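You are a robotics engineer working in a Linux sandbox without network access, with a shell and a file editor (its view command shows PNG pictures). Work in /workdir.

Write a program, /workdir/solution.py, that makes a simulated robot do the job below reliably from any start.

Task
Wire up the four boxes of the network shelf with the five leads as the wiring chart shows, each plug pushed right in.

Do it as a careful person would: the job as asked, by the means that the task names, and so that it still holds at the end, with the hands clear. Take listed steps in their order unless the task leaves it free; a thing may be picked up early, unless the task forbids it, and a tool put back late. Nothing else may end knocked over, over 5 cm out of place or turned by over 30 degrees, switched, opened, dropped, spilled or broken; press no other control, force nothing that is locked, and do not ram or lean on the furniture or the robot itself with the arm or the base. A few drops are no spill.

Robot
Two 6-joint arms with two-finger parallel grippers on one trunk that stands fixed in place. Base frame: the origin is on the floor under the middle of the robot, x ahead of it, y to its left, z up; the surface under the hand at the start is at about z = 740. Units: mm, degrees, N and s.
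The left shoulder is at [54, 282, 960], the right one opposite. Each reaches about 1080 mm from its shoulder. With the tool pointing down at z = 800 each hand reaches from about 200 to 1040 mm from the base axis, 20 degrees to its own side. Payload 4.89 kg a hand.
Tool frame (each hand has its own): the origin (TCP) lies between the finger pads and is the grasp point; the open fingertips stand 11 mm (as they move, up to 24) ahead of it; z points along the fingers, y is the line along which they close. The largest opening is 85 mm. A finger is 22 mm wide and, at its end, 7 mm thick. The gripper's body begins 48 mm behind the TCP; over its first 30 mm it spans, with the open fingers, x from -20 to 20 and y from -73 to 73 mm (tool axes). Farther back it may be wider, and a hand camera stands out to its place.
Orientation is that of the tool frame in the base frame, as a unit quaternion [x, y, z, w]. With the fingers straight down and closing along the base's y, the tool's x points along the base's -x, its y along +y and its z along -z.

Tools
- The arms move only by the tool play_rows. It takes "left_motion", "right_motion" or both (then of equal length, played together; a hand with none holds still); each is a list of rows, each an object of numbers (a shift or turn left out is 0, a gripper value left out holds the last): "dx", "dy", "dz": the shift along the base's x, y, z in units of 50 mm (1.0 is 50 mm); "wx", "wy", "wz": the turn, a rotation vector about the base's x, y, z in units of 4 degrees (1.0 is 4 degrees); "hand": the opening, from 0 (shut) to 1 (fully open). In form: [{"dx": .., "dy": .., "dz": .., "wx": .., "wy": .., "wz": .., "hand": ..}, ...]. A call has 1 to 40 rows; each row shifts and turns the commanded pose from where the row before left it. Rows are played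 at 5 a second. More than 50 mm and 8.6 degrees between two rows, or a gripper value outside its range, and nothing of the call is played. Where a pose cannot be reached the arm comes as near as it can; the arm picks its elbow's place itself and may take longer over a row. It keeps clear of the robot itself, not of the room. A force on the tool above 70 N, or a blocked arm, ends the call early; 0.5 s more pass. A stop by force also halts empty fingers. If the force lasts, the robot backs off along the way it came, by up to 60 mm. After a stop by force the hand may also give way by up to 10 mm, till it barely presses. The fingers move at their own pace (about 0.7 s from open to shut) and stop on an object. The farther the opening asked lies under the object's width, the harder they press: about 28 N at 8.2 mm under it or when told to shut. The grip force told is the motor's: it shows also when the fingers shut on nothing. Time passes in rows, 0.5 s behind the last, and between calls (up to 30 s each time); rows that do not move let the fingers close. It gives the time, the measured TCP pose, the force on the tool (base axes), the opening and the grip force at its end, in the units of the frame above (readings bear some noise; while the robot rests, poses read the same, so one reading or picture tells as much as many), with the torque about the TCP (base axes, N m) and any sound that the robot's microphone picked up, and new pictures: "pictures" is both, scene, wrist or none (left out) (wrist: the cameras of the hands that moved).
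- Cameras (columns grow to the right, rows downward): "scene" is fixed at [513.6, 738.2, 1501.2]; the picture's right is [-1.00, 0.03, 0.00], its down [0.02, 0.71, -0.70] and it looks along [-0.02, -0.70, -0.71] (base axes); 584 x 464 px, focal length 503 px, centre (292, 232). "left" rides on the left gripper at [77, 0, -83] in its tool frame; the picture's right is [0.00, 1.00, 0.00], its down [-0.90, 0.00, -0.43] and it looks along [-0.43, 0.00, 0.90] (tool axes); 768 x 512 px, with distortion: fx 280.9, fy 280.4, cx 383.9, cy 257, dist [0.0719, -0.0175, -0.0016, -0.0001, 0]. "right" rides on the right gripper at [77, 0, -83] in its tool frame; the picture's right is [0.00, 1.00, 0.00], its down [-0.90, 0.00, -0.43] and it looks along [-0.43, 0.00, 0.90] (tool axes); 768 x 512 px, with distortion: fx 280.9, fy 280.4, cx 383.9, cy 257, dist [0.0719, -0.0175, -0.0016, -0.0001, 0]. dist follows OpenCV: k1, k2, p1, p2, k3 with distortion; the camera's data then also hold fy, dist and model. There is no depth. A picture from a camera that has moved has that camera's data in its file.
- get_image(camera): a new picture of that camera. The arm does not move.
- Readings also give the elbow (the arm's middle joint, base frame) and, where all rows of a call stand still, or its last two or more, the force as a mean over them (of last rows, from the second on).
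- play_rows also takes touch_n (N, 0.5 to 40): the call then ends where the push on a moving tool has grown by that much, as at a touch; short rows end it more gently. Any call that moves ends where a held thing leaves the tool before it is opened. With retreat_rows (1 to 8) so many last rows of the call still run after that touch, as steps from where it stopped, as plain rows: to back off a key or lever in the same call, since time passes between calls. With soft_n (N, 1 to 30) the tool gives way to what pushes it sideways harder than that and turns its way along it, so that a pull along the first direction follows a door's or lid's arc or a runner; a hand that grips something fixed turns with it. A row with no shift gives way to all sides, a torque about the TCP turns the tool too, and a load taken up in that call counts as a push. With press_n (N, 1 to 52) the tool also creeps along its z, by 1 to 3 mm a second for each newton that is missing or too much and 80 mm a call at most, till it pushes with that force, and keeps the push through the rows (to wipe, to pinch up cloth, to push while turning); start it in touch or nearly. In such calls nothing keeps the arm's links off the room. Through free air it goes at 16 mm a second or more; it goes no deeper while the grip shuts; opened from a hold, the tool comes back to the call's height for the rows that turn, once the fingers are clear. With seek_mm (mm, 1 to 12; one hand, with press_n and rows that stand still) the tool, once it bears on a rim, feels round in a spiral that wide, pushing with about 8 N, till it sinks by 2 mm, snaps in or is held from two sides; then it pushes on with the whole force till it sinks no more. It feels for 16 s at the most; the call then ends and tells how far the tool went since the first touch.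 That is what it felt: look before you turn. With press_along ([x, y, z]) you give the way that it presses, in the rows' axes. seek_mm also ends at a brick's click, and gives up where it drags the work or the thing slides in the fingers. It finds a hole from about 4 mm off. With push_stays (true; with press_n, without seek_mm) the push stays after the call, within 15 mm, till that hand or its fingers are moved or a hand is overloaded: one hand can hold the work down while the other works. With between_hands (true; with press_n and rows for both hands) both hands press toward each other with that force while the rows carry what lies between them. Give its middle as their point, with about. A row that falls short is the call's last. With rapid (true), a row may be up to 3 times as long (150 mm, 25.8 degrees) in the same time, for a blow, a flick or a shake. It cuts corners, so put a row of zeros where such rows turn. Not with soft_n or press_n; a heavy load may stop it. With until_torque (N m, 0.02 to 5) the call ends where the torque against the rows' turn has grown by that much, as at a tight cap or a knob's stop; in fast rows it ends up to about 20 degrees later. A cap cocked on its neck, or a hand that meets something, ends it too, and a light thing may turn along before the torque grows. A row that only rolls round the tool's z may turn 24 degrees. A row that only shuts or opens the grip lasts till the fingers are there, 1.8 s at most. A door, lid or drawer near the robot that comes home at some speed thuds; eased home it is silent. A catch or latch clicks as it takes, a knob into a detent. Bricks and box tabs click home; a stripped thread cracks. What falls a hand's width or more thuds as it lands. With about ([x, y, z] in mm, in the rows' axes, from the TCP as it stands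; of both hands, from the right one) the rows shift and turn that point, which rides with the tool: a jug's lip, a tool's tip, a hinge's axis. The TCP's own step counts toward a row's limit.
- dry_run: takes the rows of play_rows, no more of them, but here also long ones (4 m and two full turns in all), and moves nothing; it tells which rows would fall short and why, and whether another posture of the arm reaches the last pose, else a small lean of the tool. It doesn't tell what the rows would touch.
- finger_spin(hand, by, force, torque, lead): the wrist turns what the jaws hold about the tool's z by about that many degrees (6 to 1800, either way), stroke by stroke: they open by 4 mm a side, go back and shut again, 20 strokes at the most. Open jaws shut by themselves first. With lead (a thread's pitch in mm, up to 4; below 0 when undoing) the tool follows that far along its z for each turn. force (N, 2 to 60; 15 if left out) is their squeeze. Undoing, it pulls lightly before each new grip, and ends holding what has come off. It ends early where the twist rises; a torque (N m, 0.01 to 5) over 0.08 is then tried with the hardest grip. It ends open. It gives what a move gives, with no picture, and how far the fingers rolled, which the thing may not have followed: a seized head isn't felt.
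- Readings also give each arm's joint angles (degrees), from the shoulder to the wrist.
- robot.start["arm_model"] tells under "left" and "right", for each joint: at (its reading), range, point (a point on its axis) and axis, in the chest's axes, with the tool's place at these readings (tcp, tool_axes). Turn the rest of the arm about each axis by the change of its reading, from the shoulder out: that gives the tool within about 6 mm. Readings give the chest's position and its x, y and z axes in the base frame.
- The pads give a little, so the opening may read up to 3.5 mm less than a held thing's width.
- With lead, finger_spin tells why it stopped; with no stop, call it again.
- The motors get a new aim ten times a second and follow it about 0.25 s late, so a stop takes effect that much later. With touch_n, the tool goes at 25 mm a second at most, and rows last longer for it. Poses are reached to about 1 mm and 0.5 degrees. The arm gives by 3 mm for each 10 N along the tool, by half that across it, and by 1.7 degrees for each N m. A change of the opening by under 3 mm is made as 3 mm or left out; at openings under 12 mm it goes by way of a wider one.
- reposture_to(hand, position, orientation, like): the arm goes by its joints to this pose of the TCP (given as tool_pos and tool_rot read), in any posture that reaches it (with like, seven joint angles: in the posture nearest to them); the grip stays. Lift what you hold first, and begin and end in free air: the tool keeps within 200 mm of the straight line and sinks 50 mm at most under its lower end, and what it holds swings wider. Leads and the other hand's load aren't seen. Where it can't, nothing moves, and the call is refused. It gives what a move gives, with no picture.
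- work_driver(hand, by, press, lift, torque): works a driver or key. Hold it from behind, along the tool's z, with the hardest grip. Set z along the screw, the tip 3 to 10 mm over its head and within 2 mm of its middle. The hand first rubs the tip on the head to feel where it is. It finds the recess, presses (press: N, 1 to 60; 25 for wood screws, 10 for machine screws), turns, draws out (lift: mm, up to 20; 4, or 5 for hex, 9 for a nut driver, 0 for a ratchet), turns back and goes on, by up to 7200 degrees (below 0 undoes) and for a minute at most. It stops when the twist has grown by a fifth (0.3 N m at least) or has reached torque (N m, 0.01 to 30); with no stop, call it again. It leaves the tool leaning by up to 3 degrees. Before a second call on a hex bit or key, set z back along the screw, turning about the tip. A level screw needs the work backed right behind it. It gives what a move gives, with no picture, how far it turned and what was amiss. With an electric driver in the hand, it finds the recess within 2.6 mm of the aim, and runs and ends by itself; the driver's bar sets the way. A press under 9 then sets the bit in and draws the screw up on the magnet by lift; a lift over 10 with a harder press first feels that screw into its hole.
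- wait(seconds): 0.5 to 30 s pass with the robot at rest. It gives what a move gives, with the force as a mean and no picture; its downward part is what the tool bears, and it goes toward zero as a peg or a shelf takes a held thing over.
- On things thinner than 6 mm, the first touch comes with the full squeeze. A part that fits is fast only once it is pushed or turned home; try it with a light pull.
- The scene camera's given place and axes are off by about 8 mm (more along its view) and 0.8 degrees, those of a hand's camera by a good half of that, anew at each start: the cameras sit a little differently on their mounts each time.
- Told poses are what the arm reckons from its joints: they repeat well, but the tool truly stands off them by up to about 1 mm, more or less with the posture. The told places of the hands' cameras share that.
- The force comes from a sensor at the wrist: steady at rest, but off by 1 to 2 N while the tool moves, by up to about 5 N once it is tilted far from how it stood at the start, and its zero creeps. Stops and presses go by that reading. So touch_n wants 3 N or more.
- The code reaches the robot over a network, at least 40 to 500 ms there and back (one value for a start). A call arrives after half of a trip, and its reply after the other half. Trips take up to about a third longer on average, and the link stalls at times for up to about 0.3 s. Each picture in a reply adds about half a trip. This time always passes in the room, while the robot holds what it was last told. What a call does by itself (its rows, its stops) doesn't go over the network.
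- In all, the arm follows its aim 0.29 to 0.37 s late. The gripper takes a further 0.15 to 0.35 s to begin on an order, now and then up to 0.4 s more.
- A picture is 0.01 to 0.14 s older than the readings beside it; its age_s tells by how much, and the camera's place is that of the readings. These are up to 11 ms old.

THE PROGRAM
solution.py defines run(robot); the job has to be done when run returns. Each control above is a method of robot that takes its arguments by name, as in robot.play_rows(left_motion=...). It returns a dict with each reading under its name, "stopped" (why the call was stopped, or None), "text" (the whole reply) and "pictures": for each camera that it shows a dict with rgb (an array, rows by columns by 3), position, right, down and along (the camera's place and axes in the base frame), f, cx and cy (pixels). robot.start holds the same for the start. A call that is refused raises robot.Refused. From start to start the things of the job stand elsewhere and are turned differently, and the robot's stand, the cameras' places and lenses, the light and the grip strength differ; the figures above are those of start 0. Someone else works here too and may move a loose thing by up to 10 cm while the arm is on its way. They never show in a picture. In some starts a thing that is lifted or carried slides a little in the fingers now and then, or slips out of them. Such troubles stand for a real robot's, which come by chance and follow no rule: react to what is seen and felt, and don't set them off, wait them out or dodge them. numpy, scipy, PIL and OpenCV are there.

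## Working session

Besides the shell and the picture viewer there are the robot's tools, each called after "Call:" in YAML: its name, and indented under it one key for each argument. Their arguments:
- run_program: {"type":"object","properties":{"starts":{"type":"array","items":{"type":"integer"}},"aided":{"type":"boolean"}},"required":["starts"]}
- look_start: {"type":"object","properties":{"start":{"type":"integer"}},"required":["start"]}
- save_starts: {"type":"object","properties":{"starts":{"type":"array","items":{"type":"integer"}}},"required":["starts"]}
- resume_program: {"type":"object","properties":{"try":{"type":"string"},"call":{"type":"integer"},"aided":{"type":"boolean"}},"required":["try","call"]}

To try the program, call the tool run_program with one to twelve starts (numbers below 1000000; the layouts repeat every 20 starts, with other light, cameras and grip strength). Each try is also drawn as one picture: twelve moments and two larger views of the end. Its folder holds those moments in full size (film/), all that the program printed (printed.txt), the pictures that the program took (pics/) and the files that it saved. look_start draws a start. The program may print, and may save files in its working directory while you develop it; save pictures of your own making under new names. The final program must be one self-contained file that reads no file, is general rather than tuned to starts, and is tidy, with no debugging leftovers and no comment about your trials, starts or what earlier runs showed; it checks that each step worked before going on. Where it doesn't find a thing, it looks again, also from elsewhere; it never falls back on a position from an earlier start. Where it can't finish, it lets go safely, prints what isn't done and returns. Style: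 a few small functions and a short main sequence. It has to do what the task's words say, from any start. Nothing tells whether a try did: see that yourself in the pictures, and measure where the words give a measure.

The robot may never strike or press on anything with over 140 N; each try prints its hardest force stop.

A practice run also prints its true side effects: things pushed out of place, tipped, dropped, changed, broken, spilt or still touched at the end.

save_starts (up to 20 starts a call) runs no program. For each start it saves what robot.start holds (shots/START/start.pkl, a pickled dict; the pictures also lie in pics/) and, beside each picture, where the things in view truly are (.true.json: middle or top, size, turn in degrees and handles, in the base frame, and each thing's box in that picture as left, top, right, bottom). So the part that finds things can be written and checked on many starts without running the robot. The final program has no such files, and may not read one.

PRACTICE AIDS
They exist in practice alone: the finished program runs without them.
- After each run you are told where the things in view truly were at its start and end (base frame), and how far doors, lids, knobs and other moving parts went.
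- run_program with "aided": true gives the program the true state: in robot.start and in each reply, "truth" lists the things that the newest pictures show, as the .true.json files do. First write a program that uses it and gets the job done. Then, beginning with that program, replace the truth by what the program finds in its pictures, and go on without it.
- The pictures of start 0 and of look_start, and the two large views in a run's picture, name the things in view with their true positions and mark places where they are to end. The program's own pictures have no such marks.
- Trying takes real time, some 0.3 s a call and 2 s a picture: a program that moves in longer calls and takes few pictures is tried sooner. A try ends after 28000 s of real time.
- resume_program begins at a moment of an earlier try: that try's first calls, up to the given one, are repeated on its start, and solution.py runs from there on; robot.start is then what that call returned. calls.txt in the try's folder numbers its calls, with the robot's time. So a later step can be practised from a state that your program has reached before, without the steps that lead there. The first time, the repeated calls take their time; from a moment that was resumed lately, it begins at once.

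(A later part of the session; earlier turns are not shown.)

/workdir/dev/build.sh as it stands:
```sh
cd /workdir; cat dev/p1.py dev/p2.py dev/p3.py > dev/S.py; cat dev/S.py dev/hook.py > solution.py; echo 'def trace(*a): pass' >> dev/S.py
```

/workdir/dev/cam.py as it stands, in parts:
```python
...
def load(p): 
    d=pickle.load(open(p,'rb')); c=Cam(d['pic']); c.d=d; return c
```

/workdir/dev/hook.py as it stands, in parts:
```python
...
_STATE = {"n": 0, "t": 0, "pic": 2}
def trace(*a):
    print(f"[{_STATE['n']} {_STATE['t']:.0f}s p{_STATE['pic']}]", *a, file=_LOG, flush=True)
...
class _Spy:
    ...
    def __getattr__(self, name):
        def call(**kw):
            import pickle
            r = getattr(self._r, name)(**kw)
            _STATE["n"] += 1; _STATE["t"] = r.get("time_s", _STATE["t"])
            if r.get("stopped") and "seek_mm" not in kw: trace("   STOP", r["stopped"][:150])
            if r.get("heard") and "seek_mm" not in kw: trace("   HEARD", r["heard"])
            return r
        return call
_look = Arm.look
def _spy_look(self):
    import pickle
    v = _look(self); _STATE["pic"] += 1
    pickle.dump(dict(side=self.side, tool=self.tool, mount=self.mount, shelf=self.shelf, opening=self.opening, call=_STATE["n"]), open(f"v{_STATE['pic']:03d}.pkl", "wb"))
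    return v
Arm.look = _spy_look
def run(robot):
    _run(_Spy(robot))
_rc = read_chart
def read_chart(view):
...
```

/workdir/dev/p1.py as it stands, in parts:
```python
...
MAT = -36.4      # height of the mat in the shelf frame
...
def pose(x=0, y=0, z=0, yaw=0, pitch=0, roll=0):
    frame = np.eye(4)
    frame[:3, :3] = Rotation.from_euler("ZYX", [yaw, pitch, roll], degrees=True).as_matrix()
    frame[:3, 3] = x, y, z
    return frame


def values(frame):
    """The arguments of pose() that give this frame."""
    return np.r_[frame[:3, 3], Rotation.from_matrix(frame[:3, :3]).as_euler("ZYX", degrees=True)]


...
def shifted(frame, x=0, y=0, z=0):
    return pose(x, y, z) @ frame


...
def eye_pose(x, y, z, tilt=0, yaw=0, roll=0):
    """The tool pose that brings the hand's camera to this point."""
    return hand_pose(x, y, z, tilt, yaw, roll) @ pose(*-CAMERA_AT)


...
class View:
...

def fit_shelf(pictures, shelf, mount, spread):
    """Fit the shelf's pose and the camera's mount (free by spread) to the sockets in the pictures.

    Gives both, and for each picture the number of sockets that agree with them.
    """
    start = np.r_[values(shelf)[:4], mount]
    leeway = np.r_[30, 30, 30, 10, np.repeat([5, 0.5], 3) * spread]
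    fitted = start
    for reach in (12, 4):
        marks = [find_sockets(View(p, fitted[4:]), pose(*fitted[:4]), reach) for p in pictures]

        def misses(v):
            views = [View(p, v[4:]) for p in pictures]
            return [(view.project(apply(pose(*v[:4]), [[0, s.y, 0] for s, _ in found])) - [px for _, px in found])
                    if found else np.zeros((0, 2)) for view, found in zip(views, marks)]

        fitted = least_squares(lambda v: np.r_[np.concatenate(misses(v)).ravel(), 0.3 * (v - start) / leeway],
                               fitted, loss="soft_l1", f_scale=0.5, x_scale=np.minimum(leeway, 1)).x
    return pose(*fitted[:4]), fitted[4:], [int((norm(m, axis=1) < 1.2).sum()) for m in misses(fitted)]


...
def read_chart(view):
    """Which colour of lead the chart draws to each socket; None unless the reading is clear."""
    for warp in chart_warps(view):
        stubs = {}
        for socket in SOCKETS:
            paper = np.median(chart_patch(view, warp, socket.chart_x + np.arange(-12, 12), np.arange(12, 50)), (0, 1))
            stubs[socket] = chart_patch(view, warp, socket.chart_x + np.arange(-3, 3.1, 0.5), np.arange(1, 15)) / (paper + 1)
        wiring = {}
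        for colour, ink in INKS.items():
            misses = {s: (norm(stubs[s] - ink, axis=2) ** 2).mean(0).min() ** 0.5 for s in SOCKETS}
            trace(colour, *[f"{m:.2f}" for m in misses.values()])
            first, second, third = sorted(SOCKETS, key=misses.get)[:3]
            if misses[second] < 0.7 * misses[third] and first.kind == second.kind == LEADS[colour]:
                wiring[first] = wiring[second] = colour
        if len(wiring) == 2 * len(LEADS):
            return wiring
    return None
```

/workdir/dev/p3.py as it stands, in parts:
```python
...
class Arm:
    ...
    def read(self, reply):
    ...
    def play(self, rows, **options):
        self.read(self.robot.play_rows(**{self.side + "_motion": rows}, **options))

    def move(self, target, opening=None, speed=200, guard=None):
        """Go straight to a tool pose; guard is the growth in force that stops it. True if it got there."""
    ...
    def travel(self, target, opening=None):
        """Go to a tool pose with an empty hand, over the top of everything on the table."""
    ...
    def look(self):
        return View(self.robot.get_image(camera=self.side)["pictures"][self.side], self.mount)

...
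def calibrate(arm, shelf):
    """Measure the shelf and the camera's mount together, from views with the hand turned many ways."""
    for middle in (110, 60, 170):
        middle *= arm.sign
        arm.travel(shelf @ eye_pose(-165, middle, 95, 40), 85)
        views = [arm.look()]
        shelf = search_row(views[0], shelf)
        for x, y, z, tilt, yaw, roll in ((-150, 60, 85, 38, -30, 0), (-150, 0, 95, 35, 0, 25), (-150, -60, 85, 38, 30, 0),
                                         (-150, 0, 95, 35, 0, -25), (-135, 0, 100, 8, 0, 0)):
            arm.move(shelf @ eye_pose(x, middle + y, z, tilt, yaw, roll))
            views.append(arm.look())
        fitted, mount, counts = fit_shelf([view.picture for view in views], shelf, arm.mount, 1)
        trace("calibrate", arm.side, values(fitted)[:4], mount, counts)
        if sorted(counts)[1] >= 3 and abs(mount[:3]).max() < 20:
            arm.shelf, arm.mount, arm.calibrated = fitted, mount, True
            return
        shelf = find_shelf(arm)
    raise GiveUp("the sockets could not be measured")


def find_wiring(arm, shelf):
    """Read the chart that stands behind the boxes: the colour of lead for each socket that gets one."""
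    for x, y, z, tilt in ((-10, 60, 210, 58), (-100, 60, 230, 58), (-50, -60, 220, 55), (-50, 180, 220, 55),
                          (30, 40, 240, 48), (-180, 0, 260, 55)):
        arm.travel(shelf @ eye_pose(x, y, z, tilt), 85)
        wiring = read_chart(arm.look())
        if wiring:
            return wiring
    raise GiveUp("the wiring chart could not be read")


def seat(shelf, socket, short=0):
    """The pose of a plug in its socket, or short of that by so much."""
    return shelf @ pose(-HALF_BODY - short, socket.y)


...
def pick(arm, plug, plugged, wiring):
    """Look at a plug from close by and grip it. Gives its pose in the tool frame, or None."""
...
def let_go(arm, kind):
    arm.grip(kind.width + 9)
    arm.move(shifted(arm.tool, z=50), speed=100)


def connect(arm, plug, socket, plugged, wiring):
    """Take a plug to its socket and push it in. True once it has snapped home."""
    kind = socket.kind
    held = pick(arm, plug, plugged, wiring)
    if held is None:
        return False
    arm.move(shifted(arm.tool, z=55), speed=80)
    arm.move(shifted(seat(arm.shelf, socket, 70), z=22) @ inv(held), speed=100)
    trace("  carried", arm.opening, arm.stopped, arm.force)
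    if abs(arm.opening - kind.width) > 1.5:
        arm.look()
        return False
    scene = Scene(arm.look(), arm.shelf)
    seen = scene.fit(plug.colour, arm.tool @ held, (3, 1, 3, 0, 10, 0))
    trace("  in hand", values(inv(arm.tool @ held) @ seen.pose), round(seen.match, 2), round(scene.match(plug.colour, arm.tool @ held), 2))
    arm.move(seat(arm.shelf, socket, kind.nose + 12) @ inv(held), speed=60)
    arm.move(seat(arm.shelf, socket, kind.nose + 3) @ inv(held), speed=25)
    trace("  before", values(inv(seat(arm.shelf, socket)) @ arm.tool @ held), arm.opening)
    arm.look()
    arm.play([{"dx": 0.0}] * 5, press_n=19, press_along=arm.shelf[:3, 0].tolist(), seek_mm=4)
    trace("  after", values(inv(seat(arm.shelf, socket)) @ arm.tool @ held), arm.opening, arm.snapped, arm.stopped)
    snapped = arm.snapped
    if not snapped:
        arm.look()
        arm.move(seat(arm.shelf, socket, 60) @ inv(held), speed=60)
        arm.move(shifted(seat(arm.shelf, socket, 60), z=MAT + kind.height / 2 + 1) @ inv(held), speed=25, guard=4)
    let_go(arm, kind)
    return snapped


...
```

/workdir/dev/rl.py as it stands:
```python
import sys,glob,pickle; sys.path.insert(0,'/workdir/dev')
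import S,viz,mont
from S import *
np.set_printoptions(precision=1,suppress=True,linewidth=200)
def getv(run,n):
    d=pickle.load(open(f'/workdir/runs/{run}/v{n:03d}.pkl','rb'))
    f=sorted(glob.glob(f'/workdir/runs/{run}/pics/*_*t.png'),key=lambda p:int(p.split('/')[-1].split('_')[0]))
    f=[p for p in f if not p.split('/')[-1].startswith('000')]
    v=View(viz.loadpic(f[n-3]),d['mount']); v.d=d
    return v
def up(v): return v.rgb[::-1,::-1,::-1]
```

```bash
cd /workdir && python3 - <<'E'
s=open('dev/p1.py').read()
s=s.replace('''            trace(colour, *[f"{m:.2f}" for m in misses.values()])\n''','')
s=s.replace('''def fit_shelf(pictures, shelf, mount, spread):
    """Fit the shelf's pose and the camera's mount (free by spread) to the sockets in the pictures.

    Gives both, and for each picture the number of sockets that agree with them.
    """
    start = np.r_[values(shelf)[:4], mount]
    leeway = np.r_[30, 30, 30, 10, np.repeat([5, 0.5], 3) * spread]
''','''def fit_shelf(pictures, shelf, mount, leeway):
    """Fit the shelf's pose and the camera's mount to the sockets in the pictures.

    leeway tells how far x, y, z, yaw and the mount's six values are expected to be off.
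    Gives the pose, the mount, and for each picture the number of sockets that agree with them.
    """
    start, leeway = np.r_[values(shelf)[:4], mount], np.array(leeway, float)
''')
open('dev/p1.py','w').write(s)
s=open('dev/p3.py').read()
s=s.replace('shelf, arm.mount, 1)','shelf, arm.mount,\n                                          [30, 30, 30, 10, 5, 5, 5, 0.5, 0.5, 0.5])')
s=s.replace('''def find_wiring(''','''def track(arm, view):
    """Follow the shelf, which creeps when it is pushed. False if its sockets do not show as expected."""
    shelf, _, (count,) = fit_shelf([view.picture], arm.shelf, arm.mount, [5, 5, 0.01, 0.4] + [0.001] * 6)
    trace("  track", values(inv(arm.shelf) @ shelf)[:4].round(2).tolist(), count)
    if count >= 2:
        arm.shelf = shelf
    return count >= 2


def find_wiring(''')
i=s.index('def connect('); j=s.index('def run(')
s=s[:i]+'''def push_in(arm, socket, held):
    """Push the held plug into its socket, feeling round if it meets the rim. True once it has snapped home."""
    home, nose = seat(arm.shelf, socket), socket.kind.nose

    def aim(short, y, z):
        return home @ pose(-short, y, z) @ inv(held)

    def report(what):
        trace("  " + what, values(inv(home) @ arm.tool @ held), arm.force, arm.opening, "SNAP" if arm.snapped else "")

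    for y, z in ((0, 0), (1.3, 0), (-1.3, 0), (0, 2), (0, -2)):
        arm.move(aim(nose + 4, y, z), speed=25)
        report("before")
        arm.move(aim(-7, y, z), speed=10, guard=6)
        report("feel")
        for _ in range(2):
            if not arm.snapped:
                arm.move(aim(-7, y, z), speed=10, guard=max(19 + arm.force[0], 6))
                report("push")
            if (inv(home) @ arm.tool @ held)[0, 3] < -4.5:
                break
        if arm.snapped:
            arm.play([{"dx": float(arm.force[0] / 2.8 / 50)}, {"dx": 0.0}])
            report("eased")
            return True
        arm.look()
    return False


def connect(arm, plug, socket, plugged, wiring):
    """Take a plug to its socket and push it in. True once it has snapped home."""
    kind = socket.kind
    arm.travel(arm.shelf @ eye_pose(-150, socket.y, 95, 40), 85)
    track(arm, arm.look())
    held = pick(arm, plug, plugged, wiring)
    if held is None:
        return False
    arm.look()
    arm.move(shifted(arm.tool, z=55), speed=80)
    arm.look()
    arm.move(shifted(seat(arm.shelf, socket, 50), z=22) @ inv(held), speed=100)
    trace("  carried", arm.opening, arm.stopped, arm.force)
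    arm.move(seat(arm.shelf, socket, kind.nose + 15) @ inv(held), speed=60)
    view = arm.look()
    if abs(arm.opening - kind.width) > 1.5:
        trace("  LOST", arm.opening)
        arm.move(shifted(arm.tool, z=50), speed=100)
        return False
    keep = arm.shelf
    track(arm, view)
    arm.shelf = keep
    snapped = push_in(arm, socket, held)
    if not snapped:
        trace("  FAILED")
        arm.move(seat(arm.shelf, socket, 60) @ inv(held), speed=60)
        arm.move(shifted(seat(arm.shelf, socket, 60), z=MAT + kind.height / 2 + 1) @ inv(held), speed=25, guard=4)
    let_go(arm, kind)
    return snapped


'''+s[j:]
open('dev/p3.py','w').write(s)
s=open('dev/hook.py').read()
s=s[:s.index('_rc = read_chart')]
s=s.replace('''            return r
''','''            if name == "get_image": _STATE["truth"] = r.get("truth")
            return r
''').replace('call=_STATE["n"])','call=_STATE["n"], truth=_STATE.get("truth"))')
s=s.replace('if r.get("stopped") and "seek_mm" not in kw:','if r.get("stopped") and "touch_n" not in kw:').replace('if r.get("heard") and "seek_mm" not in kw:','if r.get("heard") and r["heard"] != "snap":')
open('dev/hook.py','w').write(s)
E
sh dev/build.sh; cat dev/hook.py; python3 -c "import solution"; rm -f log.txt
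```

```text
_LOG = open("log.txt", "w")
np.set_printoptions(precision=1, suppress=True, linewidth=250)
_STATE = {"n": 0, "t": 0, "pic": 2}
def trace(*a):
    print(f"[{_STATE['n']} {_STATE['t']:.0f}s p{_STATE['pic']}]", *a, file=_LOG, flush=True)
_run = run
class _Spy:
    def __init__(self, robot):
        self._r, self.start, self.Refused = robot, robot.start, robot.Refused
    def __getattr__(self, name):
        def call(**kw):
            import pickle
            r = getattr(self._r, name)(**kw)
            _STATE["n"] += 1; _STATE["t"] = r.get("time_s", _STATE["t"])
            if r.get("stopped") and "touch_n" not in kw: trace("   STOP", r["stopped"][:150])
            if r.get("heard") and r["heard"] != "snap": trace("   HEARD", r["heard"])
            if name == "get_image": _STATE["truth"] = r.get("truth")
            return r
        return call
_look = Arm.look
def _spy_look(self):
    import pickle
    v = _look(self); _STATE["pic"] += 1
    pickle.dump(dict(side=self.side, tool=self.tool, mount=self.mount, shelf=self.shelf, opening=self.opening, call=_STATE["n"], truth=_STATE.get("truth")), open(f"v{_STATE['pic']:03d}.pkl", "wb"))
    return v
Arm.look = _spy_look
def run(robot):
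    _run(_Spy(robot))
```

Call:
run_program:
  starts: [1,2,3,4]
  aided: true

```text
start 1: the program ran to its end; ended at 646 s after 415 calls; force stops 0; side effects: none; picture: runs/008_start1/film.png
truly, at the start (base frame, mm): blue network lead middle [404.0, 121.0, 750.0]; blue network plug middle [511.0, 156.0, 754.0], turned -91.0 degrees; blue network plug middle [510.0, 84.0, 754.0], turned -91.0 degrees; yellow network lead middle [406.0, 261.0, 750.0]; yellow network plug middle [512.0, 296.0, 754.0], turned -91.0 degrees; yellow network plug middle [511.0, 224.0, 754.0], turned -91.0 degrees; green audio lead middle [403.0, -19.0, 750.0]; green audio plug middle [509.0, 16.0, 753.0], turned -91.0 degrees; green audio plug middle [508.0, -56.0, 753.0], turned -91.0 degrees; red video lead middle [399.0, -298.0, 750.0]; red video plug middle [503.0, -264.0, 753.0], turned -91.0 degrees; red video plug middle [502.0, -336.0, 753.0], turned -91.0 degrees; white usb lead middle [401.0, -159.0, 750.0]; white usb plug middle [505.0, -124.0, 752.0], turned -91.0 degrees; white usb plug middle [504.0, -196.0, 752.0], turned -91.0 degrees; wiring chart middle [852.0, 56.0, 873.0], turned -96.0 degrees
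truly, at the end (base frame, mm): blue network lead middle [500.0, 157.0, 767.0]; blue network plug middle [562.0, 95.0, 784.0], turned -93.0 degrees; blue network plug middle [562.0, 221.0, 784.0], turned -88.0 degrees; yellow network lead middle [445.0, 58.0, 774.0]; yellow network plug middle [560.0, 4.0, 784.0], turned -93.0 degrees; yellow network plug middle [487.0, 170.0, 760.0], turned 14.0 degrees; green audio lead middle [466.0, -130.0, 770.0]; green audio plug middle [562.0, -32.0, 784.0], turned -90.0 degrees; green audio plug middle [559.0, -230.0, 784.0], turned -91.0 degrees; red video lead middle [477.0, -186.0, 778.0]; red video plug middle [556.0, -300.0, 784.0], turned -92.0 degrees; red video plug middle [559.0, -67.0, 784.0], turned -90.0 degrees; white usb lead middle [462.0, -174.0, 766.0]; white usb plug middle [558.0, -103.0, 784.0], turned -91.0 degrees; white usb plug middle [556.0, -264.0, 784.0], turned -93.0 degrees; teal t-shirt middle [708.0, 573.0, 784.0], its own corners (two of the hem, then the upper outer ends) [[700.0, 667.0, 743.0], [727.0, 563.0, 742.0], [579.0, 654.0, 752.0], [767.0, 642.0, 741.0]], the middle of its top edge [676.0, 463.0, 744.0], 12% lying open
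plugged 9

start 2: the program crashed; ended at 71 s after 55 calls; force stops 1, the hardest at 70 N; side effects: none; picture: runs/008_start2/film.png
truly, at the start (base frame, mm): blue network lead middle [552.0, 125.0, 750.0]; blue network plug middle [659.0, 159.0, 754.0], turned -91.0 degrees; blue network plug middle [658.0, 87.0, 754.0], turned -91.0 degrees; yellow network lead middle [554.0, 265.0, 750.0]; yellow network plug middle [661.0, 299.0, 754.0], turned -91.0 degrees; yellow network plug middle [660.0, 227.0, 754.0], turned -91.0 degrees; green audio lead middle [550.0, -16.0, 750.0]; green audio plug middle [657.0, 19.0, 753.0], turned -91.0 degrees; green audio plug middle [656.0, -53.0, 753.0], turned -91.0 degrees; red video lead middle [546.0, -295.0, 750.0]; red video plug middle [651.0, -261.0, 753.0], turned -91.0 degrees; red video plug middle [650.0, -333.0, 753.0], turned -91.0 degrees; white usb lead middle [548.0, -156.0, 750.0]; white usb plug middle [653.0, -121.0, 752.0], turned -91.0 degrees; white usb plug middle [652.0, -193.0, 752.0], turned -91.0 degrees; black project board middle [647.0, -17.0, 751.0], turned -91.0 degrees
truly, at the end (base frame, mm): blue network lead middle [552.0, 125.0, 750.0]; blue network plug middle [659.0, 159.0, 754.0], turned -91.0 degrees; blue network plug middle [658.0, 87.0, 754.0], turned -91.0 degrees; yellow network lead middle [554.0, 265.0, 750.0]; yellow network plug middle [661.0, 299.0, 754.0], turned -91.0 degrees; yellow network plug middle [660.0, 227.0, 754.0], turned -91.0 degrees; green audio lead middle [550.0, -16.0, 750.0]; green audio plug middle [657.0, 19.0, 753.0], turned -91.0 degrees; green audio plug middle [656.0, -53.0, 753.0], turned -91.0 degrees; red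 video lead middle [546.0, -295.0, 750.0]; red video plug middle [651.0, -261.0, 753.0], turned -91.0 degrees; red video plug middle [650.0, -333.0, 753.0], turned -91.0 degrees; white usb lead middle [548.0, -156.0, 750.0]; white usb plug middle [653.0, -121.0, 752.0], turned -91.0 degrees; white usb plug middle [652.0, -193.0, 752.0], turned -91.0 degrees; black project board middle [647.0, -17.0, 751.0], turned -91.0 degrees
Traceback (most recent call last):
  File "solution.py", line 783, in run
    _run(_Spy(robot))
    ~~~~^^^^^^^^^^^^^
  File "solution.py", line 728, in run
    calibrate(arm, shelf)
    ~~~~~~~~~^^^^^^^^^^^^
  File "solution.py", line 559, in calibrate
    raise GiveUp("the sockets could not be measured")
<run_path>.GiveUp: the sockets could not be measured

start 3: the program ran to its end; ended at 480 s after 344 calls; force stops 0; side effects: none; picture: runs/008_start3/film.png
truly, at the start (base frame, mm): blue network lead middle [554.0, 170.0, 750.0]; blue network plug middle [659.0, 206.0, 754.0], turned -90.0 degrees; blue network plug middle [659.0, 134.0, 754.0], turned -90.0 degrees; yellow network lead middle [554.0, 310.0, 750.0]; yellow network plug middle [659.0, 346.0, 754.0], turned -90.0 degrees; yellow network plug middle [659.0, 274.0, 754.0], turned -90.0 degrees; green audio lead middle [554.0, 29.0, 750.0]; green audio plug middle [660.0, 66.0, 753.0], turned -90.0 degrees; green audio plug middle [660.0, -6.0, 753.0], turned -90.0 degrees; red video lead middle [554.0, -250.0, 750.0]; red video plug middle [657.0, -214.0, 753.0], turned -90.0 degrees; red video plug middle [657.0, -286.0, 753.0], turned -90.0 degrees; white usb lead middle [554.0, -111.0, 750.0]; white usb plug middle [657.0, -74.0, 752.0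], turned -90.0 degrees; white usb plug middle [657.0, -146.0, 752.0], turned -90.0 degrees; network shelf middle [775.0, 30.0, 798.0], turned -90.0 degrees
truly, at the end (base frame, mm): blue network lead middle [609.0, 207.0, 765.0]; blue network plug middle [711.0, 273.0, 784.0], turned -89.0 degrees; blue network plug middle [711.0, 145.0, 784.0], turned -90.0 degrees; yellow network lead middle [614.0, 139.0, 774.0]; yellow network plug middle [711.0, 54.0, 784.0], turned -90.0 degrees; yellow network plug middle [710.0, 213.0, 783.0], turned 90.0 degrees; green audio lead middle [618.0, -81.0, 767.0]; green audio plug middle [712.0, 19.0, 784.0], turned -90.0 degrees; green audio plug middle [712.0, -179.0, 784.0], turned -90.0 degrees; red video lead middle [633.0, -133.0, 774.0]; red video plug middle [709.0, -16.0, 784.0], turned -90.0 degrees; white usb lead middle [631.0, -131.0, 768.0]; white usb plug middle [709.0, -214.0, 784.0], turned -90.0 degrees; white usb plug middle [709.0, -52.0, 784.0], turned -90.0 degrees
plugged 10

start 4: the program ran to its end; ended at 556 s after 380 calls; force stops 0; side effects: none; picture: runs/008_start4/film.png
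truly, at the start (base frame, mm): blue network lead middle [454.0, 20.0, 750.0]; blue network plug middle [559.0, 56.0, 754.0], turned -90.0 degrees; blue network plug middle [559.0, -16.0, 754.0], turned -90.0 degrees; yellow network lead middle [454.0, 160.0, 750.0]; yellow network plug middle [559.0, 196.0, 754.0], turned -90.0 degrees; yellow network plug middle [559.0, 124.0, 754.0], turned -90.0 degrees; green audio lead middle [454.0, -120.0, 750.0]; green audio plug middle [560.0, -84.0, 753.0], turned -90.0 degrees; green audio plug middle [560.0, -156.0, 753.0], turned -90.0 degrees; red video lead middle [454.0, -400.0, 750.0]; red video plug middle [558.0, -364.0, 753.0], turned -90.0 degrees; red video plug middle [558.0, -436.0, 753.0], turned -90.0 degrees; white usb lead middle [454.0, -260.0, 750.0]; white usb plug middle [558.0, -224.0, 752.0], turned -90.0 degrees; white usb plug middle [558.0, -296.0, 752.0], turned -90.0 degrees; network shelf middle [675.0, -120.0, 798.0], turned -90.0 degrees
truly, at the end (base frame, mm): blue network lead middle [511.0, 56.0, 765.0]; blue network plug middle [613.0, 123.0, 784.0], turned -89.0 degrees; blue network plug middle [612.0, -4.0, 784.0], turned -90.0 degrees; yellow network lead middle [516.0, -10.0, 773.0]; yellow network plug middle [613.0, -95.0, 784.0], turned -91.0 degrees; yellow network plug middle [613.0, 63.0, 783.0], turned 90.0 degrees; green audio lead middle [518.0, -229.0, 767.0]; green audio plug middle [613.0, -131.0, 784.0], turned -90.0 degrees; green audio plug middle [612.0, -328.0, 784.0], turned -91.0 degrees; red video lead middle [533.0, -283.0, 774.0]; red video plug middle [609.0, -399.0, 784.0], turned -91.0 degrees; red video plug middle [610.0, -165.0, 784.0], turned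 -89.0 degrees; white usb lead middle [531.0, -278.0, 768.0]; white usb plug middle [609.0, -362.0, 783.0], turned -94.0 degrees; white usb plug middle [610.0, -201.0, 784.0], turned -90.0 degrees; teal t-shirt middle [757.0, 474.0, 784.0], its own corners (two of the hem, then the upper outer ends) [[749.0, 567.0, 743.0], [776.0, 463.0, 742.0], [629.0, 554.0, 752.0], [817.0, 542.0, 741.0]], the middle of its top edge [726.0, 363.0, 744.0], 12% lying open
plugged 10
```

```bash
cd /workdir && cat runs/008_start2/log.txt | cut -c1-200; echo; grep -v -e before -e carried -e seated runs/008_start3/log.txt | cut -c1-260
```

```text
[3 4s p3] rough [730.  -10.  784.4 -30.    0.    0. ]
[7 10s p5] {'NETWORK SWITCH 3': 'blue', 'DRIVE BOX LAN': 'blue', 'NETWORK SWITCH 1': 'yellow', 'MINI PC LAN': 'yellow', 'MINI PC AUDIO': 'green', 'DESK SWITCH AUDIO': 'green', 'MINI PC VIDEO': 'red', 
[20 26s p11] calibrate left [721.9 -20.  786.5 -34.5] [0. 0. 0. 0. 0. 0.] [0, 0, 0, 0, 0, 0]
[21 28s p11]    STOP stopped in row 3 (left hand): the held thing left the tool; the commanded pose is now the measured one
[36 46s p18] calibrate left [721.2 -30.7 806.1 -24. ] [ 0.  0.  0.  0. -0. -0.] [0, 0, 0, 1, 0, 0]
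[49 64s p23]    STOP stopped in row 7 (left hand): the force on the tool passed its limit at 70 N (the readings are from after the stop); the commanded pose is now the mea
[52 66s p25] calibrate left [713.9  -7.6 785.3 -33. ] [0. 0. 0. 0. 0. 0.] [0, 0, 0, 0, 0, 0]

[3 5s p3] rough [695.   30.  784.4  -2.    0.    0. ]
[5 8s p4] {'DRIVE BOX LAN': 'blue', 'NETWORK SWITCH 3': 'blue', 'MINI PC LAN': 'yellow', 'NETWORK SWITCH 1': 'yellow', 'MINI PC AUDIO': 'green', 'DESK SWITCH AUDIO': 'green', 'DESK SWITCH VIDEO B': 'red', 'MINI PC VIDEO': 'red', 'DESK SWITCH USB B': 'white', '
[18 24s p10] calibrate left [722.4  30.1 784.5   0. ] [ 3.7  2.6  4.7 -0.2  0.5  0.1] [11, 6, 8, 5, 12, 7]
[21 27s p11] survey blue [-63. 177.   2.   0.] 0.92; blue [-64. 105.   1.   0.] 0.91; yellow [-63. 318.   3.   0.] 0.92; yellow [-64. 246.   3.   0.] 0.90; green [-63.  36.   1.   0.] 0.84; green [-63. -36.   0.   0.] 0.83; red [ -63. -244.   -1.    0.] 0.95; 
[21 27s p11] JOB left blue NETWORK SWITCH 3
[24 34s p12]   track [0.2, -0.03, 0.0, -0.01] 10
[28 39s p13]   close [-63.3 104.4 -29.9   1.1   0.    0. ] 0.91
[31 43s p13]   grip 15.3 None [ 0.6  0.2 -0.4]
[37 48s p16]   track [-0.07, 0.11, -0.0, -0.01] 6
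[39 52s p16]   feel [-6.6  0.3 -0.8 -0.   0.   0.1] [ 2.5  0.6 -0.2] 15.3 
[40 54s p16]   push [ 0.8  0.  -0.4 -0.   0.9  0.2] [-15.1   2.2   0.3] 14.8 SNAP
[41 56s p16]   eased [ 0.9  0.1 -0.7 -0.1  0.1  0.1] [ 2.8 -1.5 -2.8] 14.8 
[46 62s p17] survey blue [-64. 178.   0.   0.] 0.93; yellow [-64. 318.   3.   0.] 0.93; yellow [-64. 246.   3.   0.] 0.91; green [-63.  36.   0.   0.] 0.83; green [-63. -36.   1.   0.] 0.82; red [ -64. -244.   -1.    0.] 0.95; red [ -64. -316.   -1.    0.] 0.9
[60 86s p23] calibrate right [721.   30.3 785.1  -0. ] [ 1.1 -4.1 -8.8 -0.   0.1 -0.1] [10, 9, 11, 8, 9, 8]
[60 86s p23] JOB right red DESK SWITCH VIDEO B
[64 91s p24]   track [0.26, 0.03, 0.0, 0.03] 6
[68 95s p25]   close [ -63.5 -243.9  -30.9   -0.2    0.     0. ] 0.95
[71 100s p25]   grip 20.0 None [ 0.  -0.1  0.7]
[77 105s p28]   track [-0.05, -0.1, -0.0, -0.03] 4
[79 108s p28]   feel [-6.4 -0.2 -0.5 -0.2  0.2 -0.1] [-2.4  0.  -0.1] 20.0 
[80 111s p28]   push [ 1.7 -0.6 -0.4  0.1  0.7 -0.2] [ 1.1 -0.5 -1. ] 20.0 SNAP
[81 112s p28]   eased [ 1.7 -0.6 -0.4  0.1  0.8 -0.2] [-0.9 -0.2 -0.4] 20.0 
[86 118s p29] survey blue [-64. 178.   0.   0.] 0.94; yellow [-64. 318.   2.   0.] 0.92; yellow [-64. 246.   3.   0.] 0.89; green [-63. -36.   0.   0.] 0.86; green [-63.  36.   0.   0.] 0.84; red [ -63. -317.    5.    0.] 0.89; white [ -64. -176.   -1.   90.] 
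[86 118s p29] JOB right white DESK SWITCH USB B
[89 124s p30]   track [0.55, 0.03, 0.0, 0.19] 6
[93 128s p31]   close [ -60.3 -103.7  -31.9   -0.1    0.     0. ] 0.93
[96 133s p31]   grip 16.0 None [ 0.1  0.5 -0.1]
[102 139s p34]   track [-0.27, -0.11, -0.0, -0.11] 4
[104 143s p34]   feel [-3.  -0.1 -0.3 -0.1  0.3 -0. ] [-1.7  0.3 -0.5] 16.0 
[105 145s p34]   push [ 4.2 -0.4 -0.3 -0.1  0.3 -0.4] [-11.2  -1.5  -0.3] 16.0 SNAP
[106 146s p34]   eased [ 4.2 -0.4 -0.6 -0.1 -0.3 -0.4] [ 1.3 -2.1 -3.6] 16.0 
[111 152s p35] survey blue [-64. 178.  -0.   0.] 0.94; yellow [-63. 318.   2.   0.] 0.91; yellow [-64. 246.   3.   0.] 0.89; green [-64. -36.   0.   0.] 0.86; green [-64.  36.   0.   0.] 0.85; red [ -65. -317.    6.    0.] 0.89; white [ -66. -181.   39.   90.]
[111 152s p35] JOB right white MINI PC USB
[114 158s p36]   track [-0.35, -0.01, -0.0, -0.13] 8
[118 163s p37]   close [ -60.8 -177.8  -31.9   41.9    0.     0. ] 0.92
[121 168s p37]   grip 16.0 None [-0.2  0.1 -0.6]
[127 173s p40]   track [0.32, -0.18, -0.0, 0.01] 7
[129 177s p40]   feel [-1.4  0.4 -0.5 -0.3  0.1  0.1] [-1.2 -0.9 -0.6] 16.0 
[130 179s p40]   push [ 2.1 -0.4 -0.5  0.2  0.5 -0.1] [-14.2  -3.    2.3] 16.0 
[131 181s p40]   push [ 6.8 -0.4 -0.4  0.2  0.6 -0.2] [-1.6 -0.7  0. ] 16.0 SNAP
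[132 182s p40]   eased [ 6.8 -0.4 -0.4  0.2  0.6 -0.2] [-1.2 -0.4 -0.5] 16.0 
[137 188s p41] survey blue [-63. 177.   0.   0.] 0.94; yellow [-64. 318.   2.   0.] 0.92; yellow [-64. 245.   3.   0.] 0.89; green [-63. -36.   1.   0.] 0.85; green [-63.  36.   1.   0.] 0.84; red [ -63. -317.    6.    0.] 0.89;
[137 188s p41] JOB right green DESK SWITCH AUDIO
[140 193s p42]   track [0.19, 0.01, 0.0, 0.01] 5
[144 198s p43]   close [-63.4 -35.4 -30.9   0.4   0.    0. ] 0.92
[147 202s p43]   grip 10.8 None [ 0.1  0.2 -0.3]
[153 208s p46]   track [-0.08, -0.39, -0.0, -0.05] 3
[155 212s p46]   feel [-11.4   0.2  -0.7   0.1   0.2   0.2] [-0.7 -0.2 -0.5] 10.8 
[156 214s p46]   push [ 1.3 -0.4 -0.2 -0.2  0.7 -0.1] [-16.1  -3.2   0.9] 10.8 SNAP
[157 216s p46]   eased [ 1.3 -0.4 -0.2 -0.2 -0.1  0. ] [ 0.9 -2.2 -3.1] 10.8 
[162 222s p47] survey blue [-64. 178.  -0.   0.] 0.94; yellow [-64. 318.   2.   0.] 0.91; yellow [-64. 246.   3.   0.] 0.88; green [-63.  29.  47.   0.] 0.86; red [ -64. -317.    6.    0.] 0.89;
[163 227s p47] JOB left green MINI PC AUDIO
[166 232s p48]   track [0.5, 0.0, -0.0, 0.16] 8
[170 238s p49]   close [-62.5  30.  -30.9  47.7   0.    0. ] 0.92
[173 242s p49]   grip 10.8 None [ 0.4 -0.1 -0.2]
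[179 248s p52]   track [0.14, 0.31, 0.0, -0.04] 5
[181 252s p52]   feel [-7.3  0.2 -0.5 -0.2  0.2  0.2] [ 3.1 -1.  -0.6] 10.8 
[182 255s p52]   push [ 0.8  0.2 -0.6 -0.1  0.8 -0. ] [-14.8   1.8   0.5] 10.8 SNAP
[183 256s p52]   eased [ 0.9  0.2 -0.7 -0.1  0.2 -0.2] [-0.8 -0.3 -3.2] 10.8 
[188 261s p53] survey blue [-63. 178.  -1.   0.] 0.93; yellow [-63. 318.   3.   0.] 0.92; yellow [-64. 246.   3.   0.] 0.90; red [ -64. -317.    3.    0.] 0.90;
[189 267s p53] JOB right red MINI PC VIDEO
[192 272s p54]   track [0.28, -0.21, 0.0, -0.03] 6
[196 277s p55]   close [ -63.9 -316.6  -30.9    5.4    0.     0. ] 0.93
[199 282s p55]   grip 20.0 None [ 0.4 -0.3  0.2]
[205 289s p58]   track [-0.15, 0.21, 0.0, 0.02] 5
[207 293s p58]   feel [-6.8 -0.1  0.   0.3  0.8  0.1] [-2.2 -0.3 -0.9] 20.0 
[208 295s p58]   push [ 0.5 -0.1 -0.4 -0.2  0.  -0.1] [-2.8  0.2  0. ] 20.0 SNAP
[209 296s p58]   eased [ 0.5  0.  -0.4 -0.2  0.1 -0.1] [-1.6  0.  -0.1] 20.0 
[214 302s p59] survey blue [-64. 178.  -1.   0.] 0.94; yellow [-64. 318.   2.   0.] 0.91; yellow [-64. 246.   3.   0.] 0.88;
[215 306s p59] JOB left yellow MINI PC LAN
[218 311s p60]   track [0.47, 0.19, 0.0, -0.02] 6
[222 316s p61]   close [-62.9 316.2 -29.9   0.1   0.    0. ] 0.86
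[225 321s p61]   grip 14.8 None [ 0.1 -0.4 -0.2]
[231 328s p64]   track [-0.37, -0.19, -0.0, -0.04] 5
[233 332s p64]   feel [-6.9  0.1 -0.2  0.1  0.2  0.1] [ 3.   0.3 -0.5] 14.8 
[234 335s p64]   push [ 1.1 -0.1 -0.2 -0.4  0.3  0.1] [-14.7   2.9   2.3] 14.8 SNAP
[235 336s p64]   eased [ 1.1 -0.  -0.4 -0.4 -0.2  0. ] [-0.9  0.9 -0.8] 14.8 
[240 341s p65] survey blue [-63. 178.  -0.   0.] 0.93; yellow [-53. 214.  35.   0.] 0.89;
[240 341s p65] JOB left blue DRIVE BOX LAN
[243 347s p66]   track [-0.21, -0.06, -0.0, 0.0] 5
[247 351s p67]   close [-62.5 176.8 -29.9  -1.2   0.    0. ] 0.91
[250 356s p67]   grip 15.3 None [0.6 0.2 3.3]
[256 361s p70]   track [0.26, -0.21, -0.0, 0.02] 5
[258 365s p70]   feel [-6.5 -0.  -0.4 -0.  -0.1 -0. ] [ 3.3  0.4 -0.7] 15.3 
[259 367s p70]   push [ 1.7  0.1 -0.2  0.1  0.7 -0. ] [-10.5   0.6  -0.2] 15.3 SNAP
[260 368s p70]   eased [ 1.7  0.1 -0.3  0.1  0.1 -0. ] [-0.6  0.1 -3.2] 14.8 
[265 375s p71] survey yellow [-65. 215.   9.   0.] 0.90;
[265 375s p71] JOB left yellow NETWORK SWITCH 1
[268 379s p72]   track [-0.19, -0.24, -0.0, -0.02] 4
[272 384s p73]   close [-62.5 213.7 -29.9   8.7   0.    0. ] 0.86
[275 389s p73]   grip 15.3 None [-0.2  0.6  0.6]
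[281 394s p76]   track [0.11, 0.25, -0.0, -0.07] 2
[283 397s p76]   feel [-10.1   0.1  -0.    0.1   0.3  -0. ] [-0.9  0.3  0.6] 15.3 
[284 399s p76]   push [-9.6  0.  -0.   0.2  0.  -0. ] [-0.2  0.1  0.2] 14.8 
[287 402s p77]   feel [-9.5  1.4 -0.2 -0.3 -0.1  0.1] [-0.8  0.3  0. ] 14.8 
[288 404s p77]   push [-9.5  1.2 -0.  -0.2  0.  -0.2] [-1.5  0.   0. ] 14.8 
[291 407s p78]   feel [-9.5 -0.9  0.   0.3 -0.1  0.1] [-0.6  0.4 -0.1] 14.8 
[292 408s p78]   push [-9.2 -0.9  0.1 -0.2  0.3 -0.1] [-2.1  0.   0. ] 15.3 
[295 412s p79]   feel [-9.3  0.2  1.8 -0.2 -0.1 -0.2] [-0.8  0.1  0.3] 14.8 
[296 413s p79]   push [-9.2 -0.4  1.6  0.4  0.5  0.2] [-2.1  0.4  0.5] 14.8 
[299 417s p80]   feel [-9.1  0.4 -1.9 -0.4 -0.1 -0.2] [-0.5  0.   0. ] 14.8 
[300 418s p80]   push [-9.   0.2 -1.9 -0.4  0.  -0.1] [-1.7  0.3  0.5] 14.8 
[301 418s p81]   FAILED
[308 429s p82] survey yellow [-72. 186.  33.   0.] 0.90;
[308 429s p82] JOB left yellow NETWORK SWITCH 1
[311 432s p83]   track [0.66, 0.12, -0.0, -0.04] 4
[315 437s p84]   close [-72.7 185.3 -29.9  31.5   0.    0. ] 0.85
[318 442s p84]   grip 14.8 None [0.  0.  0.7]
[324 447s p87]   track [-0.18, 0.15, -0.0, -0.07] 2
[326 451s p87]   feel [-10.   -0.   -2.2   0.    0.8  -0. ] [-0.1  0.5 -2.9] 14.8 
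[327 453s p87]   push [ 0.2 -0.1 -2.1  0.   0.6  0.2] [ 8.1 -0.1 -2.6] 14.8 SNAP
[328 455s p87]   eased [-0.  -0.  -2.   0.   0.9  0.3] [-0.1  0.2  0.4] 14.8 
[333 460s p88] survey
```

```bash
cd /workdir && cat > tmp/t1.py <<'E'
import sys; sys.path.insert(0,'/workdir/dev')
from rl import *
run=sys.argv[1]; name=sys.argv[2]
last=None
for f in sorted(glob.glob(f'runs/{run}/v*.pkl')):
    d=pickle.load(open(f,'rb'))
    t=[x for x in (d['truth'] or []) if name in x['name'] and 'plug' in x['name']]
    if last is None and t: print(t[0])
    s=[( [round(a) for a in x['middle']], x.get('turn_deg', x.get('turn'))) for x in t]
    if s!=last and s: print(f[-8:-4],s)
    if s: last=s
E
python3 - <<'E'
import pickle
d=pickle.load(open('/workdir/runs/008_start3/v084.pkl','rb')); print(d['truth'])
E
tail -22 runs/008_start3/log.txt | grep -v seated| cut -c1-150
```

```text
[{'name': 'blue network lead', 'centre': [609.0, 206.0, 765.0], 'corners': [[555.0, 230.0, 752.0], [555.0, 175.0, 753.0], [687.0, 145.0, 784.0], [687.0, 272.0, 783.0]], 'top_z': 784.0}, {'name': 'blue network plug', 'centre': [710.0, 273.0, 784.0], 'size': [15.0, 13.0, 51.0], 'yaw': -89.0, 'tilt': 91, 'foot_top_z': [777.0, 791.0]}, {'name': 'blue network plug', 'centre': [711.0, 145.0, 784.0], 'size': [15.0, 13.0, 51.0], 'yaw': -90.0, 'tilt': 90, 'foot_top_z': [777.0, 791.0]}, {'name': 'yellow network lead', 'centre': [588.0, 113.0, 771.0], 'corners': [[527.0, 121.0, 757.0], [536.0, 93.0, 787.0], [687.0, 54.0, 784.0], [631.0, 204.0, 754.0]], 'top_z': 797.0}, {'name': 'yellow network plug', 'centre': [711.0, 54.0, 784.0], 'size': [15.0, 13.0, 51.0], 'yaw': -90.0, 'tilt': 90, 'foot_top_z': [777.0, 791.0]}, {'name': 'yellow network plug', 'centre': [651.0, 216.0, 756.0], 'size': [15.0, 13.0, 51.0], 'yaw': 121.0,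 'tilt': 94, 'foot_top_z': [747.0, 764.0]}, {'name': 'green audio lead', 'centre': [617.0, -81.0, 767.0], 'corners': [[585.0, -40.0, 754.0], [578.0, -119.0, 756.0], [687.0, -179.0, 784.0], [687.0, 19.0, 784.0]], 'top_z': 784.0}, {'name': 'green audio plug', 'centre': [711.0, 19.0, 784.0], 'size': [11.0, 11.0, 52.0], 'yaw': -90.0, 'tilt': 90, 'foot_top_z': [777.0, 791.0]}, {'name': 'green audio plug', 'centre': [712.0, -179.0, 784.0], 'size': [11.0, 11.0, 52.0], 'yaw': -90.0, 'tilt': 90, 'foot_top_z': [778.0, 790.0]}, {'name': 'red video lead', 'centre': [633.0, -134.0, 774.0], 'corners': [[661.0, -24.0, 779.0], [657.0, -239.0, 781.0], [688.0, -250.0, 784.0], [687.0, -16.0, 784.0]], 'top_z': 787.0}, {'name': 'red video plug', 'centre': [709.0, -250.0, 784.0], 'size': [20.0, 11.0, 47.0], 'yaw': -90.0, 'tilt': 90, 'foot_top_z': [778.0, 790.0]}, {'name': 'red video plug', 'centre': [709.0, -16.0, 784.0], 'size': [20.0, 11.0, 47.0], 'yaw': -90.0, 'tilt': 90, 'foot_top_z': [778.0, 790.0]}, {'name': 'white usb lead', 'centre': [631.0, -131.0, 768.0], 'corners': [[583.0, -119.0, 754.0], [583.0, -139.0, 750.0], [688.0, -214.0, 784.0], [687.0, -52.0, 784.0]], 'top_z': 784.0}, {'name': 'white usb plug', 'centre': [709.0, -214.0, 784.0], 'size': [16.0, 9.0, 47.0], 'yaw': -90.0, 'tilt': 90, 'foot_top_z': [779.0, 789.0]}, {'name': 'white usb plug', 'centre': [709.0, -52.0, 784.0], 'size': [16.0, 9.0, 47.0], 'yaw': -90.0, 'tilt': 90, 'foot_top_z': [779.0, 789.0]}, {'name': 'black project board', 'centre': [651.0, 30.0, 751.0], 'size': [740.0, 370.0, 22.0], 'yaw': -90.0, 'tilt': 0, 'foot_top_z': [740.0, 762.0]}]
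[308 429s p82] survey yellow [-72. 186.  33.   0.] 0.90;
[308 429s p82] JOB left yellow NETWORK SWITCH 1
[311 432s p83]   track [0.66, 0.12, -0.0, -0.04] 4
[315 437s p84]   close [-72.7 185.3 -29.9  31.5   0.    0. ] 0.85
[318 442s p84]   grip 14.8 None [0.  0.  0.7]
[322 446s p86]   carried 14.8 None [-0.1  0.2 -0.1]
[324 447s p87]   track [-0.18, 0.15, -0.0, -0.07] 2
[325 449s p87]   before [-15.7   0.1   0.2  -0.5  -0.1  -0.1] [0.1 0.6 0.3] 14.8 
[326 451s p87]   feel [-10.   -0.   -2.2   0.    0.8  -0. ] [-0.1  0.5 -2.9] 14.8 
[327 453s p87]   push [ 0.2 -0.1 -2.1  0.   0.6  0.2] [ 8.1 -0.1 -2.6] 14.8 SNAP
[328 455s p87]   eased [-0.  -0.  -2.   0.   0.9  0.3] [-0.1  0.2  0.4] 14.8 
[333 460s p88] survey
```

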